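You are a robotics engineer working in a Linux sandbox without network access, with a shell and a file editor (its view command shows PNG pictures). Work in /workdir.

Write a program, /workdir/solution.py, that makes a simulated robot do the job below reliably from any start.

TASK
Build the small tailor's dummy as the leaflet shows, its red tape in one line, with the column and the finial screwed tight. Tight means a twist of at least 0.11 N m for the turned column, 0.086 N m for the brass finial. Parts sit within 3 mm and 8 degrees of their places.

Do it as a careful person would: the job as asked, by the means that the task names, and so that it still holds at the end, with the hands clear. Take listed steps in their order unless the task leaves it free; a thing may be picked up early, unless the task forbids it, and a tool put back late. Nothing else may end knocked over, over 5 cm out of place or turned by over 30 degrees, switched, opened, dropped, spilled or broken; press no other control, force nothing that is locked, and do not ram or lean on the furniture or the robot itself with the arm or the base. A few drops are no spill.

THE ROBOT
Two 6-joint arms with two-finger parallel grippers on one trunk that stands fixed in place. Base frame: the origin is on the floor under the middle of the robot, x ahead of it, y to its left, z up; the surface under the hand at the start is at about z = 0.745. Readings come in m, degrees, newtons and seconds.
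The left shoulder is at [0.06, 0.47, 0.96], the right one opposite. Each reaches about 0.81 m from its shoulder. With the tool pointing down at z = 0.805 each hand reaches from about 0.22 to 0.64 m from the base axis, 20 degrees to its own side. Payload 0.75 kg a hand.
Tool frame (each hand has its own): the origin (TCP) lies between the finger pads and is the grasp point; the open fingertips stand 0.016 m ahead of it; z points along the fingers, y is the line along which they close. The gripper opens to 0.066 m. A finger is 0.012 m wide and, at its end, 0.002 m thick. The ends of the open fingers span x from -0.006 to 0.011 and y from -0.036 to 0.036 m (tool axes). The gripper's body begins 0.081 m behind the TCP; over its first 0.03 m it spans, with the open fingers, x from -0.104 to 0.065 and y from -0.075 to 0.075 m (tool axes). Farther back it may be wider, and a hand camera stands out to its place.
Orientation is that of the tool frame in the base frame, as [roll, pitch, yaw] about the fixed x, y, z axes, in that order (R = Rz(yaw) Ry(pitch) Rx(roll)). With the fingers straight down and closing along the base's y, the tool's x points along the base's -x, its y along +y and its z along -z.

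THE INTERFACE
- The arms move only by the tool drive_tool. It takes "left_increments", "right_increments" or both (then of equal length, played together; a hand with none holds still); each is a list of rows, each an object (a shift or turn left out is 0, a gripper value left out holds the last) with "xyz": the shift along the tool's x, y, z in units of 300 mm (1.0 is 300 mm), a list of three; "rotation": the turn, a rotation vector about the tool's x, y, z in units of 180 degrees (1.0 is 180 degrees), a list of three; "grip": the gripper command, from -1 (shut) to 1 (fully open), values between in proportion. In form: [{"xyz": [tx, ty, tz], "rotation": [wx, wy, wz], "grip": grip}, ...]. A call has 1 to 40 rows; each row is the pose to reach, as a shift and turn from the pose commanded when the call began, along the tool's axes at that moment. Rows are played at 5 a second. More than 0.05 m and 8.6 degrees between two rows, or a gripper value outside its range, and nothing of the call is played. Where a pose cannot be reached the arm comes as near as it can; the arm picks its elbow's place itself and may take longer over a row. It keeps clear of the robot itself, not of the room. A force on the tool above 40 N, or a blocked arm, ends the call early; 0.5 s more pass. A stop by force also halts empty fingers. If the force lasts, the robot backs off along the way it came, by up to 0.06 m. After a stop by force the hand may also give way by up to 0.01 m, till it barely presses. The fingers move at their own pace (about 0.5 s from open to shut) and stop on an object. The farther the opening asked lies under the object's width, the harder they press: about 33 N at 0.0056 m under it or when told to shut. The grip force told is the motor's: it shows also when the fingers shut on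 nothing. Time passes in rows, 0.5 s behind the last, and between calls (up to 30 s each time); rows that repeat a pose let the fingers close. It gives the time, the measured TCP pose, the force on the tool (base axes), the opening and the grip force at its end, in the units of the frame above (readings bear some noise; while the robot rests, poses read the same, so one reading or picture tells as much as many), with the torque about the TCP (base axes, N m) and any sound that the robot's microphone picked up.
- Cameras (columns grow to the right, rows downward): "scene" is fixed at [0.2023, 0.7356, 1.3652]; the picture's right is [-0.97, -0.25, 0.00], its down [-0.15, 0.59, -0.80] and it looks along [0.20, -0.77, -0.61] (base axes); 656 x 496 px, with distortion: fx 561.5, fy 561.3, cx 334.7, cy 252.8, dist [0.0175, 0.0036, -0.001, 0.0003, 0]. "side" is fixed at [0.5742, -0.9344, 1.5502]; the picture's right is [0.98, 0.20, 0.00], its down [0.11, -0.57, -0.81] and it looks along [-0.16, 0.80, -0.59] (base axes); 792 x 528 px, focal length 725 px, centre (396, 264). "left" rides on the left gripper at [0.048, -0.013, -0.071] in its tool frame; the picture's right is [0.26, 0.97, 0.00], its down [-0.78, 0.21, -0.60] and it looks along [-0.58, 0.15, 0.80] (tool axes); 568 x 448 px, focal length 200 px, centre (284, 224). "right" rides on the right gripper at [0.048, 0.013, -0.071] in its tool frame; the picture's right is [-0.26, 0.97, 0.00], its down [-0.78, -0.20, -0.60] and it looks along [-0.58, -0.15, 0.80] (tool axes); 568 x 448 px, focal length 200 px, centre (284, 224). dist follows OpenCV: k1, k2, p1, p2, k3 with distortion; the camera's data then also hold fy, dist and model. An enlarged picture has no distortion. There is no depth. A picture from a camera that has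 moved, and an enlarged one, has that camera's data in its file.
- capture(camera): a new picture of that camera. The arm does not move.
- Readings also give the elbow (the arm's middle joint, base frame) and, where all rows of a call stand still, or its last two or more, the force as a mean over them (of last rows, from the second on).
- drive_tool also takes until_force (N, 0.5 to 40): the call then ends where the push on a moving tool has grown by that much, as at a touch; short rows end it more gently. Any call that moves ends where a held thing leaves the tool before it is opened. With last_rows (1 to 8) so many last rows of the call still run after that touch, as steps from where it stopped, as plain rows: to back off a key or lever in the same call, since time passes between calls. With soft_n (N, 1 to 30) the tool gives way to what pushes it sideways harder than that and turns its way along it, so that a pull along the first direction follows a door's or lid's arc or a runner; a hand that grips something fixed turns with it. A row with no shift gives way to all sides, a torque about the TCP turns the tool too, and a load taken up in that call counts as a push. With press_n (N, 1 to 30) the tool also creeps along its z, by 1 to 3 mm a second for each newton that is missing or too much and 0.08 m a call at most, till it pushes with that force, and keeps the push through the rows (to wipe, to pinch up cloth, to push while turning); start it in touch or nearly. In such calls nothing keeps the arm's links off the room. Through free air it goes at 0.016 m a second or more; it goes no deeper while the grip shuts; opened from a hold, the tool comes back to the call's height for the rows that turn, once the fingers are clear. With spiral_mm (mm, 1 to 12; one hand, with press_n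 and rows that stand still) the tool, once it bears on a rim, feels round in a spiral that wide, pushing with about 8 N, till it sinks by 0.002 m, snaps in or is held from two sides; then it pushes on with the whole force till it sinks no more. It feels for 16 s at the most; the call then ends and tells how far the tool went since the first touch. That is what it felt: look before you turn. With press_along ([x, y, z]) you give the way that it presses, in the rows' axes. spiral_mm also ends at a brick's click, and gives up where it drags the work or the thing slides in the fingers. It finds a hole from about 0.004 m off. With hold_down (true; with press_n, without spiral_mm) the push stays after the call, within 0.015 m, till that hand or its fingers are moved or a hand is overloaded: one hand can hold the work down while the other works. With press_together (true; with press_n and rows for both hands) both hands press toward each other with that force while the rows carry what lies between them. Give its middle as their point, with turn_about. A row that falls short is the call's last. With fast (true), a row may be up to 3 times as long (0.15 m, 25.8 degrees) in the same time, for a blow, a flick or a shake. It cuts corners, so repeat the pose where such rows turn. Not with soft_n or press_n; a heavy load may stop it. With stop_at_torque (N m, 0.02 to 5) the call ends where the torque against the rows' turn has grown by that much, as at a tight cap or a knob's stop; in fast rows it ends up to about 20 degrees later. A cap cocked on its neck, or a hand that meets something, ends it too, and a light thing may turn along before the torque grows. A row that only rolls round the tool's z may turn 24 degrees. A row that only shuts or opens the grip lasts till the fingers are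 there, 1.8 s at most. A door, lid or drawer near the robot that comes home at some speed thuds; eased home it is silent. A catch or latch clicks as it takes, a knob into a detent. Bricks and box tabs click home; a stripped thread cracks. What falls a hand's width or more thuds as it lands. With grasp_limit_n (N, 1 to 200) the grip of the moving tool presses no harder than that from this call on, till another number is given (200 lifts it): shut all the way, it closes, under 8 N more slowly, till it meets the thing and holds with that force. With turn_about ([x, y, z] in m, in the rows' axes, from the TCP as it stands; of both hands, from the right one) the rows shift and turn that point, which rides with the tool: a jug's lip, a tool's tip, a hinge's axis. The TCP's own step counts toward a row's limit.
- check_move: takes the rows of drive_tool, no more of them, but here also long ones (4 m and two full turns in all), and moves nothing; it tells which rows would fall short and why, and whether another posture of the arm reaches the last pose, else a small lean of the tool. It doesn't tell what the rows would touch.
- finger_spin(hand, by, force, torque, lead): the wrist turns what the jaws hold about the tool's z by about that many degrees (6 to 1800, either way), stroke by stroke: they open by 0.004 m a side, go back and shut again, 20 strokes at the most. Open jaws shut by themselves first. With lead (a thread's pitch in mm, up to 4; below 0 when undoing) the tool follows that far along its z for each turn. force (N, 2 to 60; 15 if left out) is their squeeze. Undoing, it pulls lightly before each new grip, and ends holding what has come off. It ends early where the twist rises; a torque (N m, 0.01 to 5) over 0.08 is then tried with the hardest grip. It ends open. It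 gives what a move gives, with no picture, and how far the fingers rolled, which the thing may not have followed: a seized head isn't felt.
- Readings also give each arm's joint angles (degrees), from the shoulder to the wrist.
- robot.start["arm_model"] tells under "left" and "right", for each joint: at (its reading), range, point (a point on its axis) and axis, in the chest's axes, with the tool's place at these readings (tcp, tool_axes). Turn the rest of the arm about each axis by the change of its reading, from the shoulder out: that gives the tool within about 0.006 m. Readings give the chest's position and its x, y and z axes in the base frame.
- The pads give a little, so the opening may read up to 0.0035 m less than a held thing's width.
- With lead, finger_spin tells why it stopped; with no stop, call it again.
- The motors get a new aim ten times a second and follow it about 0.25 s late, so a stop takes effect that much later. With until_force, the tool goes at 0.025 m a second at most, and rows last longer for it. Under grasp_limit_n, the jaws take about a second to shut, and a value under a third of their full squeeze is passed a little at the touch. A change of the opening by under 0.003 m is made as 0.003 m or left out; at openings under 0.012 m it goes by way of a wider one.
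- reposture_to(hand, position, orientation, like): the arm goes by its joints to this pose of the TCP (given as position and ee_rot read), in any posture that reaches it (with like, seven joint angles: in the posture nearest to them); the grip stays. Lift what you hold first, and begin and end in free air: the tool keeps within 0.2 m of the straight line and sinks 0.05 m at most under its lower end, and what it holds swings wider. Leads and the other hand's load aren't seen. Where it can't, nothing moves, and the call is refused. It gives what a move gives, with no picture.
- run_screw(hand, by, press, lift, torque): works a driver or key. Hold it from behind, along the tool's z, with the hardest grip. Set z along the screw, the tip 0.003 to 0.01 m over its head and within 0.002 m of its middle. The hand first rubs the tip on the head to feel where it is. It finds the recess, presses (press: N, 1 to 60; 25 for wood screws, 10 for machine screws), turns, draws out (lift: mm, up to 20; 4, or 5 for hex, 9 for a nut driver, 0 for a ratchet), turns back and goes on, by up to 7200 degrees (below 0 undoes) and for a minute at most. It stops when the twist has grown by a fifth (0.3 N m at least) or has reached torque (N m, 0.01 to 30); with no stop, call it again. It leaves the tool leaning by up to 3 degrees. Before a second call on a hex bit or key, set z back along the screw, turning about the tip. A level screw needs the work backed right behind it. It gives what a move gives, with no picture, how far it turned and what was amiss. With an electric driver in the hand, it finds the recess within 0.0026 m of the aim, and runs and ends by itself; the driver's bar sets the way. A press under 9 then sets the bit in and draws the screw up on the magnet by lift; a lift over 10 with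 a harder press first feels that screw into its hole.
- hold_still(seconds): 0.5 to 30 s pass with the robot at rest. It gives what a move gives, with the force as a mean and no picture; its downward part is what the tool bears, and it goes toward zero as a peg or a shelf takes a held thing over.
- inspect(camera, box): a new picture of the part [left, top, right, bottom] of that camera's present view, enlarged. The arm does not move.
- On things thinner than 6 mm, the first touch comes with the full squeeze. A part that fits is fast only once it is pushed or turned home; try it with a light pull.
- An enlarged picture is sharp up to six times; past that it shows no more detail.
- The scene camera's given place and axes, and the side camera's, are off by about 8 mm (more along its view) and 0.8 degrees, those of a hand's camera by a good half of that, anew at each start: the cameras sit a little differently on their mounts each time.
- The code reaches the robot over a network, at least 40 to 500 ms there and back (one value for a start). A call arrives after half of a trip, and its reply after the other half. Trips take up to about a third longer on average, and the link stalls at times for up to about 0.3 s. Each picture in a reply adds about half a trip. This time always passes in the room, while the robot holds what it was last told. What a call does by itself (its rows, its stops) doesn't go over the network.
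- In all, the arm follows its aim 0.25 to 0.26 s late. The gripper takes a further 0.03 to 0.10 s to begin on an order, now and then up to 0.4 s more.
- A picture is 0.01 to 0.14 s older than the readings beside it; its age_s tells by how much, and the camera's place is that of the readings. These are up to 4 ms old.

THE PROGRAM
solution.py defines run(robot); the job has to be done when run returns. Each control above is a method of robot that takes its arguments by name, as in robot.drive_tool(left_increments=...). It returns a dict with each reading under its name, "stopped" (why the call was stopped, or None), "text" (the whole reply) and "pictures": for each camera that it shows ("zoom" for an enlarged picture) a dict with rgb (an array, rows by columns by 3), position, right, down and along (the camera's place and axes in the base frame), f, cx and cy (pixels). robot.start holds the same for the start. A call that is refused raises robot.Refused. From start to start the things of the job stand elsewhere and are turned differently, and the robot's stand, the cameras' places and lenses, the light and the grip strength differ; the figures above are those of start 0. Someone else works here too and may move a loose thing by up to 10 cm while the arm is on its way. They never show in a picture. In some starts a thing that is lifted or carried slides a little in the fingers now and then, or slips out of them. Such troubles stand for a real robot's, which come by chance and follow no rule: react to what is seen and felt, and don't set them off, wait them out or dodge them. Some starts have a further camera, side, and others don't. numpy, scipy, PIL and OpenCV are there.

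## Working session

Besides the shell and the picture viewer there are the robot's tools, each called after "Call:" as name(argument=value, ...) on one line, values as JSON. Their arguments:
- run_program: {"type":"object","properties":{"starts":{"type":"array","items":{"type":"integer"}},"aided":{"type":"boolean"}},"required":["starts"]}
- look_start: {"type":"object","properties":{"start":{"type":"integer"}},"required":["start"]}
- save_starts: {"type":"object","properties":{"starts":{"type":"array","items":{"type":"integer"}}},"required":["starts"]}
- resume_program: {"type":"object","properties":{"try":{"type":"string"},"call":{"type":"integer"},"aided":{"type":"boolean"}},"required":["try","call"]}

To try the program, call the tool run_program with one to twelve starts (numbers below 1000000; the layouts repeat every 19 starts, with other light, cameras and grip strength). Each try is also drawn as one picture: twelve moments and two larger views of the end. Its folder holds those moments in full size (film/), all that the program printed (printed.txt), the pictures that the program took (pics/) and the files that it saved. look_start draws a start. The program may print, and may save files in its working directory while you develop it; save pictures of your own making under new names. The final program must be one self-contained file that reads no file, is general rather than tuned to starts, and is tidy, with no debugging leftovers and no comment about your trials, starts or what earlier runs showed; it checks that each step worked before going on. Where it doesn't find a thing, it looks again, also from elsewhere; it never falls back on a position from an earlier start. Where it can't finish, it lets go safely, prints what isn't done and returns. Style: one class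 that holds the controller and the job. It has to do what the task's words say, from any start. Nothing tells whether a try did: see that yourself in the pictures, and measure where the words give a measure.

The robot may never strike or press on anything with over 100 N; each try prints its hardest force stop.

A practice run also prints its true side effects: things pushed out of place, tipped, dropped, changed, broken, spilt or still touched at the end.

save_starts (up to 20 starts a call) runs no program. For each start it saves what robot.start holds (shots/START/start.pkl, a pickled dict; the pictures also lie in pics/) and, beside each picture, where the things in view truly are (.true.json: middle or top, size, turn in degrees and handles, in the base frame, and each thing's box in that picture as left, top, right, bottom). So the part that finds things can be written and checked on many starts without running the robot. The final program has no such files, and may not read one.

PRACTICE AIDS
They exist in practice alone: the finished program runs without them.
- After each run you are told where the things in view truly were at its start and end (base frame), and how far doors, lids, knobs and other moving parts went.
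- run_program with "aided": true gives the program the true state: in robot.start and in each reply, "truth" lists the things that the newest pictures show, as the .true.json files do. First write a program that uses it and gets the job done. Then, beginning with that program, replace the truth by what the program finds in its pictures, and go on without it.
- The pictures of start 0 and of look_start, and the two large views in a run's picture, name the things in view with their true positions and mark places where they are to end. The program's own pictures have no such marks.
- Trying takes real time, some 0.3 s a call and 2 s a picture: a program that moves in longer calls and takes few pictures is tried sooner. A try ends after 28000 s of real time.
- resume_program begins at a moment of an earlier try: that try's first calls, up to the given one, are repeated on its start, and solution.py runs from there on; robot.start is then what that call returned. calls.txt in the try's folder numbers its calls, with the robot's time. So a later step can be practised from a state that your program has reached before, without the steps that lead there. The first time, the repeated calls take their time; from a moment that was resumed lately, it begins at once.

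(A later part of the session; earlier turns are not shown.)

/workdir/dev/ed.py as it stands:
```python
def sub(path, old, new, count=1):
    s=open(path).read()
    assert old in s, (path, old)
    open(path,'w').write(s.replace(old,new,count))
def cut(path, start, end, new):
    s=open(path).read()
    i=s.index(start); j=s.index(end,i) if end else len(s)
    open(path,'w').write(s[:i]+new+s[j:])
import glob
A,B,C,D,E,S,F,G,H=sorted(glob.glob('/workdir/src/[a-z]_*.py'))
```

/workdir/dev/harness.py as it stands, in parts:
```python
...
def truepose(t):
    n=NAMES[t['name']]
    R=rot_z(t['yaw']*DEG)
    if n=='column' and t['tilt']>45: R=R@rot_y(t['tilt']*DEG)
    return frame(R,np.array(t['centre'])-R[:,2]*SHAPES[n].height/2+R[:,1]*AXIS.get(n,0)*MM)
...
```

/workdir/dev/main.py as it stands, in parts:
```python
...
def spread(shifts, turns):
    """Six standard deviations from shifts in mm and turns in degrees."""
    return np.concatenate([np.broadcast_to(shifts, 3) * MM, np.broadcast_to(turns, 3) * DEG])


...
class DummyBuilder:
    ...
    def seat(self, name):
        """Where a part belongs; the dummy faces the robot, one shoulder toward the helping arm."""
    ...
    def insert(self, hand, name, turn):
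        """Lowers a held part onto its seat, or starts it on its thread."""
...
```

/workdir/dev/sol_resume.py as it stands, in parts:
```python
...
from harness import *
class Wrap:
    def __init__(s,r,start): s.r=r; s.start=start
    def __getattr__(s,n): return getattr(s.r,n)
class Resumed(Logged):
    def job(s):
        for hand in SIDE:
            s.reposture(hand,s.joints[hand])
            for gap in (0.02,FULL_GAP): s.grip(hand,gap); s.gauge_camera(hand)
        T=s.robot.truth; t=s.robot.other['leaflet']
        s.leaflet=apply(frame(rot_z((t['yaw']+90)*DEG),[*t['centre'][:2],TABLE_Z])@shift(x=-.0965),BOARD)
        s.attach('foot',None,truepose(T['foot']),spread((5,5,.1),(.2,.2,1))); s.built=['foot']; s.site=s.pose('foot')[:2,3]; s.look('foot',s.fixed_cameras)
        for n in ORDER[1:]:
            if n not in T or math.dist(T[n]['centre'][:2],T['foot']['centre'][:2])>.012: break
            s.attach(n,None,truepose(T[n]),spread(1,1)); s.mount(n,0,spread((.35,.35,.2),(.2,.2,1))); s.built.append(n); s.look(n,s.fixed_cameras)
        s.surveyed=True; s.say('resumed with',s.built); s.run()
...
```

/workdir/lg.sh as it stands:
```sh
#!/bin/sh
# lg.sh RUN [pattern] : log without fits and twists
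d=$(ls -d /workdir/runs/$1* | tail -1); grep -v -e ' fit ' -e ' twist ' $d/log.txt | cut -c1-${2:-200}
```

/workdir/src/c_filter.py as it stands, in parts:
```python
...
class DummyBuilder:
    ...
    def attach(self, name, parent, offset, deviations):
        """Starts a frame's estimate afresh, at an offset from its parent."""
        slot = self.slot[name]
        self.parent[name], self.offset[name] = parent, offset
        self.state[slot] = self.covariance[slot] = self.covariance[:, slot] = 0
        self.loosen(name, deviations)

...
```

Call:
resume_program(try="036_start8", call=944, aided=true)

```text
start 8: the program ran to its end; ended at 1348 s after 15 calls; force stops 0; side effects: none; picture: runs/037_start8/film.png
truly, at the start (base frame, m): dummy foot middle [0.263, 0.228, 0.76], turned -91.0 degrees; brass collar middle [0.258, 0.376, 0.75], turned -76.0 degrees; hip block middle [0.435, -0.03, 0.772], turned -85.0 degrees; waist block middle [0.535, 0.39, 0.77], turned -83.0 degrees; chest block middle [0.24, 0.059, 0.768], turned 19.0 degrees; shoulder block middle [0.414, 0.454, 0.771], turned -20.0 degrees; neck block middle [0.455, 0.253, 0.764], turned 88.0 degrees; neck disc middle [0.217, 0.481, 0.75], turned 134.0 degrees; turned column middle [0.524, 0.152, 0.761], turned -125.0 degrees; brass finial middle [0.441, 0.377, 0.759], turned -29.0 degrees; leaflet middle [0.704, 0.132, 0.878], turned -84.0 degrees
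truly, at the end (base frame, m): dummy foot middle [0.26, 0.23, 0.76], turned -93.0 degrees; hip block middle [0.261, 0.229, 0.86], turned -106.0 degrees; waist block middle [0.261, 0.229, 0.902], turned -106.0 degrees; chest block middle [0.257, 0.23, 0.941], turned -106.0 degrees; shoulder block middle [0.258, 0.23, 0.981], turned -106.0 degrees; neck block middle [0.26, 0.23, 1.016], turned -106.0 degrees; neck disc middle [0.26, 0.23, 1.024], turned 115.0 degrees; turned column middle [0.26, 0.23, 0.808], turned -102.0 degrees; brass finial middle [0.369, 0.36, 0.76], turned -89.0 degrees; new rubber middle [0.344, -0.74, 0.765], turned -90.0 degrees; wooden rest middle [0.344, -0.74, 0.753], turned -90.0 degrees; clamp bar middle [0.44, -0.74, 0.751], turned -87.0 degrees
[10 t1347] EXC KeyError('leaflet') job:11 < launch:116
[10 t1347] end cpu 2 hip -106 wai -106 che -106 sho -106 nec -106
```

```bash
cd /workdir; python3 - <<'E'
import sys; sys.path.insert(0,'dev')
from ed import *
f='dev/sol_resume.py'
sub(f,"t=s.robot.other['leaflet']","t=s.robot.other.get('leaflet',LEAF)")
sub(f,"class Wrap:","LEAF=dict(centre=[.704,.132],yaw=-84)\nclass Wrap:")
sub(f,'''            if n not in T or math.dist(T[n]['centre'][:2],T['foot']['centre'][:2])>.012: break
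            s.attach(n,None,truepose(T[n]),spread(1,1));''','''            if n not in T and n!='collar' or n in T and math.dist(T[n]['centre'][:2],T['foot']['centre'][:2])>.012: break
            s.attach(n,None,truepose(T[n]) if n in T else s.seat(n),spread(1,1));''')
E
cp dev/sol_resume.py solution.py
```

```text
(no output)
```

Call:
resume_program(try="036_start8", call=944, aided=true)

```text
start 8: the program ran to its end; ended at 1951 s after 429 calls; force stops 0; side effects: none; picture: runs/038_start8/film.png
truly, at the start (base frame, m): dummy foot middle [0.263, 0.228, 0.76], turned -91.0 degrees; brass collar middle [0.258, 0.376, 0.75], turned -76.0 degrees; hip block middle [0.435, -0.03, 0.772], turned -85.0 degrees; waist block middle [0.535, 0.39, 0.77], turned -83.0 degrees; chest block middle [0.24, 0.059, 0.768], turned 19.0 degrees; shoulder block middle [0.414, 0.454, 0.771], turned -20.0 degrees; neck block middle [0.455, 0.253, 0.764], turned 88.0 degrees; neck disc middle [0.217, 0.481, 0.75], turned 134.0 degrees; turned column middle [0.524, 0.152, 0.761], turned -125.0 degrees; brass finial middle [0.441, 0.377, 0.759], turned -29.0 degrees; leaflet middle [0.704, 0.132, 0.878], turned -84.0 degrees
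truly, at the end (base frame, m): dummy foot middle [0.261, 0.23, 0.76], turned -93.0 degrees; hip block middle [0.261, 0.23, 0.86], turned -108.0 degrees; waist block middle [0.261, 0.23, 0.902], turned -108.0 degrees; chest block middle [0.258, 0.231, 0.941], turned -108.0 degrees; shoulder block middle [0.258, 0.231, 0.981], turned -108.0 degrees; neck block middle [0.26, 0.231, 1.016], turned -109.0 degrees; neck disc middle [0.261, 0.231, 1.024], turned 113.0 degrees; turned column middle [0.261, 0.23, 0.808], turned -102.0 degrees; brass finial middle [0.26, 0.231, 1.044], turned -90.0 degrees; new rubber middle [0.344, -0.74, 0.765], turned -90.0 degrees; wooden rest middle [0.344, -0.74, 0.753], turned -90.0 degrees; clamp bar middle [0.44, -0.74, 0.751], turned -87.0 degrees
[24 t1348] resumed with ['foot', 'column', 'collar', 'hip', 'waist', 'chest', 'shoulder', 'neck', 'disc']
[37 t1370] forget finial(0.9,-1.2,-1.4,-25.9,-96.5) reconsider
[41 t1370] recover Trouble('the finial does not lie as it seemed') reconsider:1678 < take_hold:1699 < pick:1710 < relay:1737
Trouble with 9 parts fitted: the finial does not lie as it seemed.
The dummy is built.
[424 t1944] end cpu 21 hip -108 wai -108 che -108 sho -108 nec -109
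```

```bash
cd /workdir; awk '/^\[43 /{exit} 1' runs/038_start8/log.txt | grep finial | cut -c1-130 | awk '{print}' | sort -k11,11nr -t' ' | awk 'NR<400' | grep -v None | grep -e 'share 0.[6-9]' -e 'share 1' | sort -n -t'[' -k2 | head -30;  ./lg.sh 038_start8 170 | sed -n '3,45p'; grep twist runs/038_start8/log.txt | tail -12
```

```text
[29 t1348]      fit 23 scene finial n 31 share 0.67 sur 0.3 finial(1,0,-0.5,89,-180)
[29 t1348]      fit 29 scene finial n 35 share 0.74 sur 0.1 finial(1,0,-3.1,149,-90)
[29 t1348]      fit 35 scene finial n 45 share 0.96 sur 1.1 finial(1,0,-3.1,-31,-90)
[29 t1348]      fit 41 scene finial n 32 share 0.70 sur 0.5 finial(1,0,-3,149,-63)
[29 t1348]      fit 48 scene finial n 44 share 0.96 sur 0.1 finial(1,0,-0.5,-1,0)
[29 t1348]      fit 49 scene finial n 45 share 0.96 sur 1.1 finial(1,0,-3.1,-31,-90)
[29 t1348]      fit 50 scene finial n 45 share 0.96 sur 1.1 finial(1,0,-3.1,-31,-90)
[36 t1370]      fit 53 scene finial n 44 share 0.96 sur 0.5 finial(0.4,-1.5,-1.6,-26.2,-95.8)
[39 t1370]      fit 55 left finial n 62 share 0.83 sur 2.1 finial(6,0,-0.5,89,-180)
[39 t1370]      fit 80 left finial n 91 share 0.88 sur 0.3 finial(6,0,-0.5,-1,0)
[39 t1370]      fit 81 left finial n 91 share 0.88 sur 0.3 finial(6,0,-0.5,-1,0)
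[39 t1370]      fit 82 left finial n 91 share 0.88 sur 0.3 finial(6,0,-0.5,-1,0)
[40 t1370]      fit 83 scene finial n 43 share 0.96 sur 0.7 finial(1.7,2.2,-0.5,126.8,-3.7)
[41 t1370]      fit 84 side finial n 39 share 0.97 sur 0.9 finial(-0.3,-0.7,-0.5,134.2,-2.7)
[49 t1388]      fit 85 left finial n 63 share 0.61 sur 2.0 finial(-1,-0.4,-0.5,135.9,-2)
[50 t1388]      fit 86 scene finial n 47 share 0.96 sur 0.8 finial(-0.5,-2.1,-0.6,143.5,-2)
[51 t1388]      fit 87 side finial n 40 share 1.00 sur 0.6 finial(-1.6,-2.1,-0.5,154.1,-1.3)
[53 t1392]      fit 88 left finial n 70 share 0.65 sur 0.3 finial(-1.8,-1.9,-0.6,160.3,-1)
[54 t1392]      fit 89 scene finial n 30 share 0.94 sur 0.4 finial(-1.7,-2.3,-0.6,154.2,-1.2)
[55 t1392]      fit 90 side finial n 40 share 1.00 sur 0.4 finial(-2,-2.3,-0.4,159.7,-1)
[59 t1399]      fit 91 left finial n 65 share 0.90 sur 1.0 finial(-3.6,-4.2,-0.5,-162.4,-1.1)
[60 t1399]      fit 92 scene finial n 14 share 0.67 sur 0.7 finial(-3.2,-3.1,0.1,-171.2,-1.3)
[61 t1399]      fit 93 side finial n 23 share 0.96 sur 0.8 finial(-3.2,-3.1,-0.9,-171.2,-1.3)
[64 t1408]      fit 94 left finial n 61 share 0.86 sur 0.4 finial(-5.3,-3.6,0.7,91.1,1.1)
[65 t1408]      fit 95 scene finial n 27 share 1.00 sur 0.5 finial(-5.1,-3.5,0.9,91.8,0.2)
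[66 t1408]      fit 96 side finial n 25 share 0.96 sur 1.5 finial(-4.8,-4.3,1.4,91.9,-0.2)
[71 t1418]      fit 97 left finial n 71 share 0.88 sur 0.5 finial(-5,-2,-0.1,91.3,0.1)
[72 t1418]      fit 98 scene finial n 44 share 0.96 sur 0.2 finial(-4,-2.4,0.6,89.4,-0.3)
[73 t1418]      fit 99 side finial n 41 share 1.00 sur 0.3 finial(-4.1,-2.6,0.4,89.5,-0.4)
[78 t1429]      fit 100 left finial n 79 share 0.90 sur 0.3 finial(-4.1,-2.5,0.2,89.3,-0.3)
[31 t1348] ADD finial
[31 t1348] misfit finial aside 183.0 above -271.9 lean 84.2 turn 0.0 finial(0.4,-1.5,-1.6,-26.2,-95.8) finial [0.369, 0.36, 0.76] yaw -89.0 tilt 180 []
[31 t1348] take left 0 finial(0.4,-1.5,-1.6,-26.2,-95.8) finial [0.369, 0.36, 0.76] yaw -89.0 tilt 180
[37 t1370] forget finial(0.9,-1.2,-1.4,-25.9,-96.5) reconsider
[41 t1370] found left finial(-1,-0.4,-0.5,135.9,-2) lying
[41 t1370] recover Trouble('the finial does not lie as it seemed') reconsider:1678 < take_hold:1699 < pick:1710 < relay:1737
[45 t1380] ADD finial
[45 t1380] misfit finial aside 169.5 above -254.9 lean 178.0 turn 0.0 finial(-1,-0.4,-0.5,135.9,-2) finial [0.369, 0.36, 0.76] yaw -89.0 tilt 180 []
[45 t1380] take left 42 finial(-1,-0.4,-0.5,135.9,-2) finial [0.369, 0.36, 0.76] yaw -89.0 tilt 180
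[57 t1397] held gap 22.9 finial(-3.2,-3.2,-0.6,169.9,-0.8) finial [0.37, 0.361, 0.76] yaw -89.0 tilt 180
[61 t1399] check_hold finial(-3.3,-3.9,0,-165.9,-0.9) -> finial(-3.2,-2.9,-0.5,-169.7,-1.4) moved (0.3,-1,-0.6,0.2,0.2,-0) gap 22.9
[61 t1399] put finial [0.4  0.39 0.76]
[66 t1408] check_hold finial(-4.3,-4.3,1.1,91.1,0.9) -> finial(-3.7,-3.4,0.4,91.7,-0.1) moved (-0.1,0.2,-1.2,-0.3,1.1,0) gap 22.9
[68 t1414] creep left 1 (0.4,1.4,7.6) -> (0.3,0.7,3.2) [-3.0, 2.2, 9.1]
[73 t1418] put done finial(-4.1,-2.5,0.2,89.3,-0.3) finial [0.395, 0.382, 0.757] yaw 125.0 tilt 90
[74 t1418] take left 0 finial(-4.1,-2.5,0.2,89.3,-0.3) finial [0.395, 0.382, 0.757] yaw 125.0 tilt 90
[86 t1438] held gap 28.3 finial(-4.1,-1.5,0.2,90.3,-0.4) finial [0.395, 0.381, 0.757] yaw 124.0 tilt 90
[93 t1440] check_hold finial(-4.2,-0.9,0.4,91,0.3) -> finial(-5,-1.6,0.1,89.4,-1.8) moved (0.7,-0.2,0.6,-1.3,0.5,0) gap 28.3
[93 t1440] put finial [0.42 0.38 0.76]
[101 t1448] check_hold finial(-4.3,-2.2,0.8,86.8,-1.2) -> finial(-4.2,-2.8,0.2,86.6,-1.5) moved (-0.1,-0.2,-0.1,-0.1,0,0.2) gap 28.3
[103 t1455] creep left 1 (-1.3,0.5,5.9) -> (-1.6,0.2,1.9) [-6.4, 3.1, 9.4]
[108 t1459] put done finial(-4.5,-1.6,0.2,89.2,-0.6) finial [0.413, 0.382, 0.757] yaw 77.0 tilt 90
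[109 t1459] take left -42 finial(-4.5,-1.6,0.2,89.2,-0.6) finial [0.413, 0.382, 0.757] yaw 77.0 tilt 90
[119 t1479] held gap 23.1 finial(-5.5,-1.1,0.8,88.2,0.3) finial [0.414, 0.383, 0.757] yaw 78.0 tilt 90
[124 t1481] check_hold finial(-5.4,-0.7,0.4,87.8,-0.5) -> finial(-3.9,-1.2,0.7,89.1,-0.6) moved (-0.1,1.3,-1.8,0.8,0.6,-0.1) gap 23.1
[124 t1481] put finial [0.43 0.42 0.75]
[132 t1491] check_hold finial(-3.9,-2.3,0.8,0,0.1) -> finial(-5,-1.9,-0.3,0,0.2) moved (-0.1,-0.2,-0.6,-0.4,-0.9,0) gap 23.1
[134 t1498] creep left 1 (-1.3,1.1,6.8) -> (0.8,0.8,1.4) [-2.5, 1.2, 2.9]
[139 t1502] put done finial(-4.2,-1.7,0.5,0,0) finial [0.431, 0.417, 0.759] yaw -107.0 tilt 0
[140 t1502] take left 0 finial(-4.2,-1.7,0.5,0,0) finial [0.431, 0.417, 0.759] yaw -107.0 tilt 0
[152 t1520] held gap 23.1 finial(-4.3,-2.6,-0.5,0,0) finial [0.431, 0.418, 0.76] yaw -108.0 tilt 0
[156 t1522] check_hold finial(-3.7,-2.5,0.4,0,0.1) -> finial(-4.4,-2.2,-0.4,0,0.8) moved (-0.4,-0,0.5,-0.4,-0.3,0) gap 23.1
[164 t1547] watch right True
[171 t1547] check_hold finial(-4.1,-1.3,-0.1,0,0.5) -> finial(-3.9,-1.9,0.7,0,0.7) moved (-0.1,-0.3,0.5,0.5,0.2,-0) gap 23.1
[174 t1553] check_hold finial(-3.5,-2.2,0.4,0,0.1) -> finial(-3.4,-2.2,0.3,0,0.5) moved (-0,-0.1,0.3,0.5,-0.1,0) gap 23.1
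[179 t1562] creep left 1 (-0,-0.1,5.4) -> (0.4,-1,4.2) [-1.3, -0.4, 8.8]
[179 t1562] misfit finial aside 1.4 above 6.5 lean 0.8 turn 0.0 finial(-4.2,-2.8,0.5,0,0.8) finial [0.261, 0.23, 1.049] yaw 105.0 tilt 0 [[-1.3, -0.4, 8.8]]
[180 t1569] creep left 17 (0.8,-2,4.2) -> (0.8,-2.1,4.2) [-1.0, 0.4, 4.0]
[180 t1569] misfit finial aside 1.4 above 6.5 lean 0.8 turn 0.0 finial(-4.2,-2.8,0.5,0,0.8) finial [0.261, 0.23, 1.049] yaw 104.0 tilt 0 [[-1.0, 0.4, 4.0]]
[182 t1569] check_hold finial(-4.2,-2.8,0.5,0,0.8) -> finial(-4.1,-2.3,0.4,0,0.3) moved (0,0.2,0.3,0.7,0.1,0) gap 22.9
[182 t1569] misfit finial aside 0.8 above 6.4 lean 0.3 turn 0.0 finial(-4.1,-2.3,0.4,0,0.3) finial [0.261, 0.23, 1.049] yaw 104.0 tilt 0 [[-1.0, 0.4, 4.0]]
[184 t1581] creep left 30 (0.8,-0.4,4.8) -> (-0,0.8,4.3) [1.0, -1.7, 5.2]
[184 t1581] misfit finial aside 0.6 above 5.9 lean 1.1 turn 0.0 finial(-3.6,-2,0.9,0,0.1) finial [0.26, 0.231, 1.048] yaw -169.0 tilt 1 [[1.0, -1.7, 5.2]]
[371 t1884]    twist 1 0.008 q6 -14
[372 t1885]    twist 1 0.014 q6 -30
[373 t1887]    twist 1 0.116 q6 -46
[376 t1891]    twist 4 0.099 q6 -46
[377 t1892]    twist 1 0.166 q6 -50
[380 t1896]    twist 4 0.143 q6 -50
[381 t1897]    twist 1 0.197 q6 -54
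[384 t1901]    twist 4 0.166 q6 -54
[385 t1902]    twist 1 0.189 q6 -58
[388 t1906]    twist 4 0.184 q6 -58
[389 t1908]    twist 1 0.259 q6 -62
[392 t1912]    twist 4 0.224 q6 -62
```

```bash
cd /workdir && ls && ls runs | tail -8 && wc -l src/*.py dev/main.py && cat build.sh
```

```text
build.sh
dev
last.sh
lg.sh
mont.py
pics
runs
shots
solution.py
src
start0
v
035_start45
035_start8
036_start14
036_start16
036_start23
036_start8
037_start8
038_start8
   228 src/a_geometry.py
   542 src/b_vision.py
   318 src/c_filter.py
   114 src/d_motion.py
   116 src/e_travel.py
   123 src/e_tsearch.py
   214 src/f_plan.py
   147 src/g_handle.py
   286 src/h_build.py
  2088 dev/main.py
  4176 total
#!/bin/sh
cd /workdir; cat src/[a-z]_*.py > dev/main.py; python3 -c "import sys; sys.path.insert(0,'dev'); import main"
```

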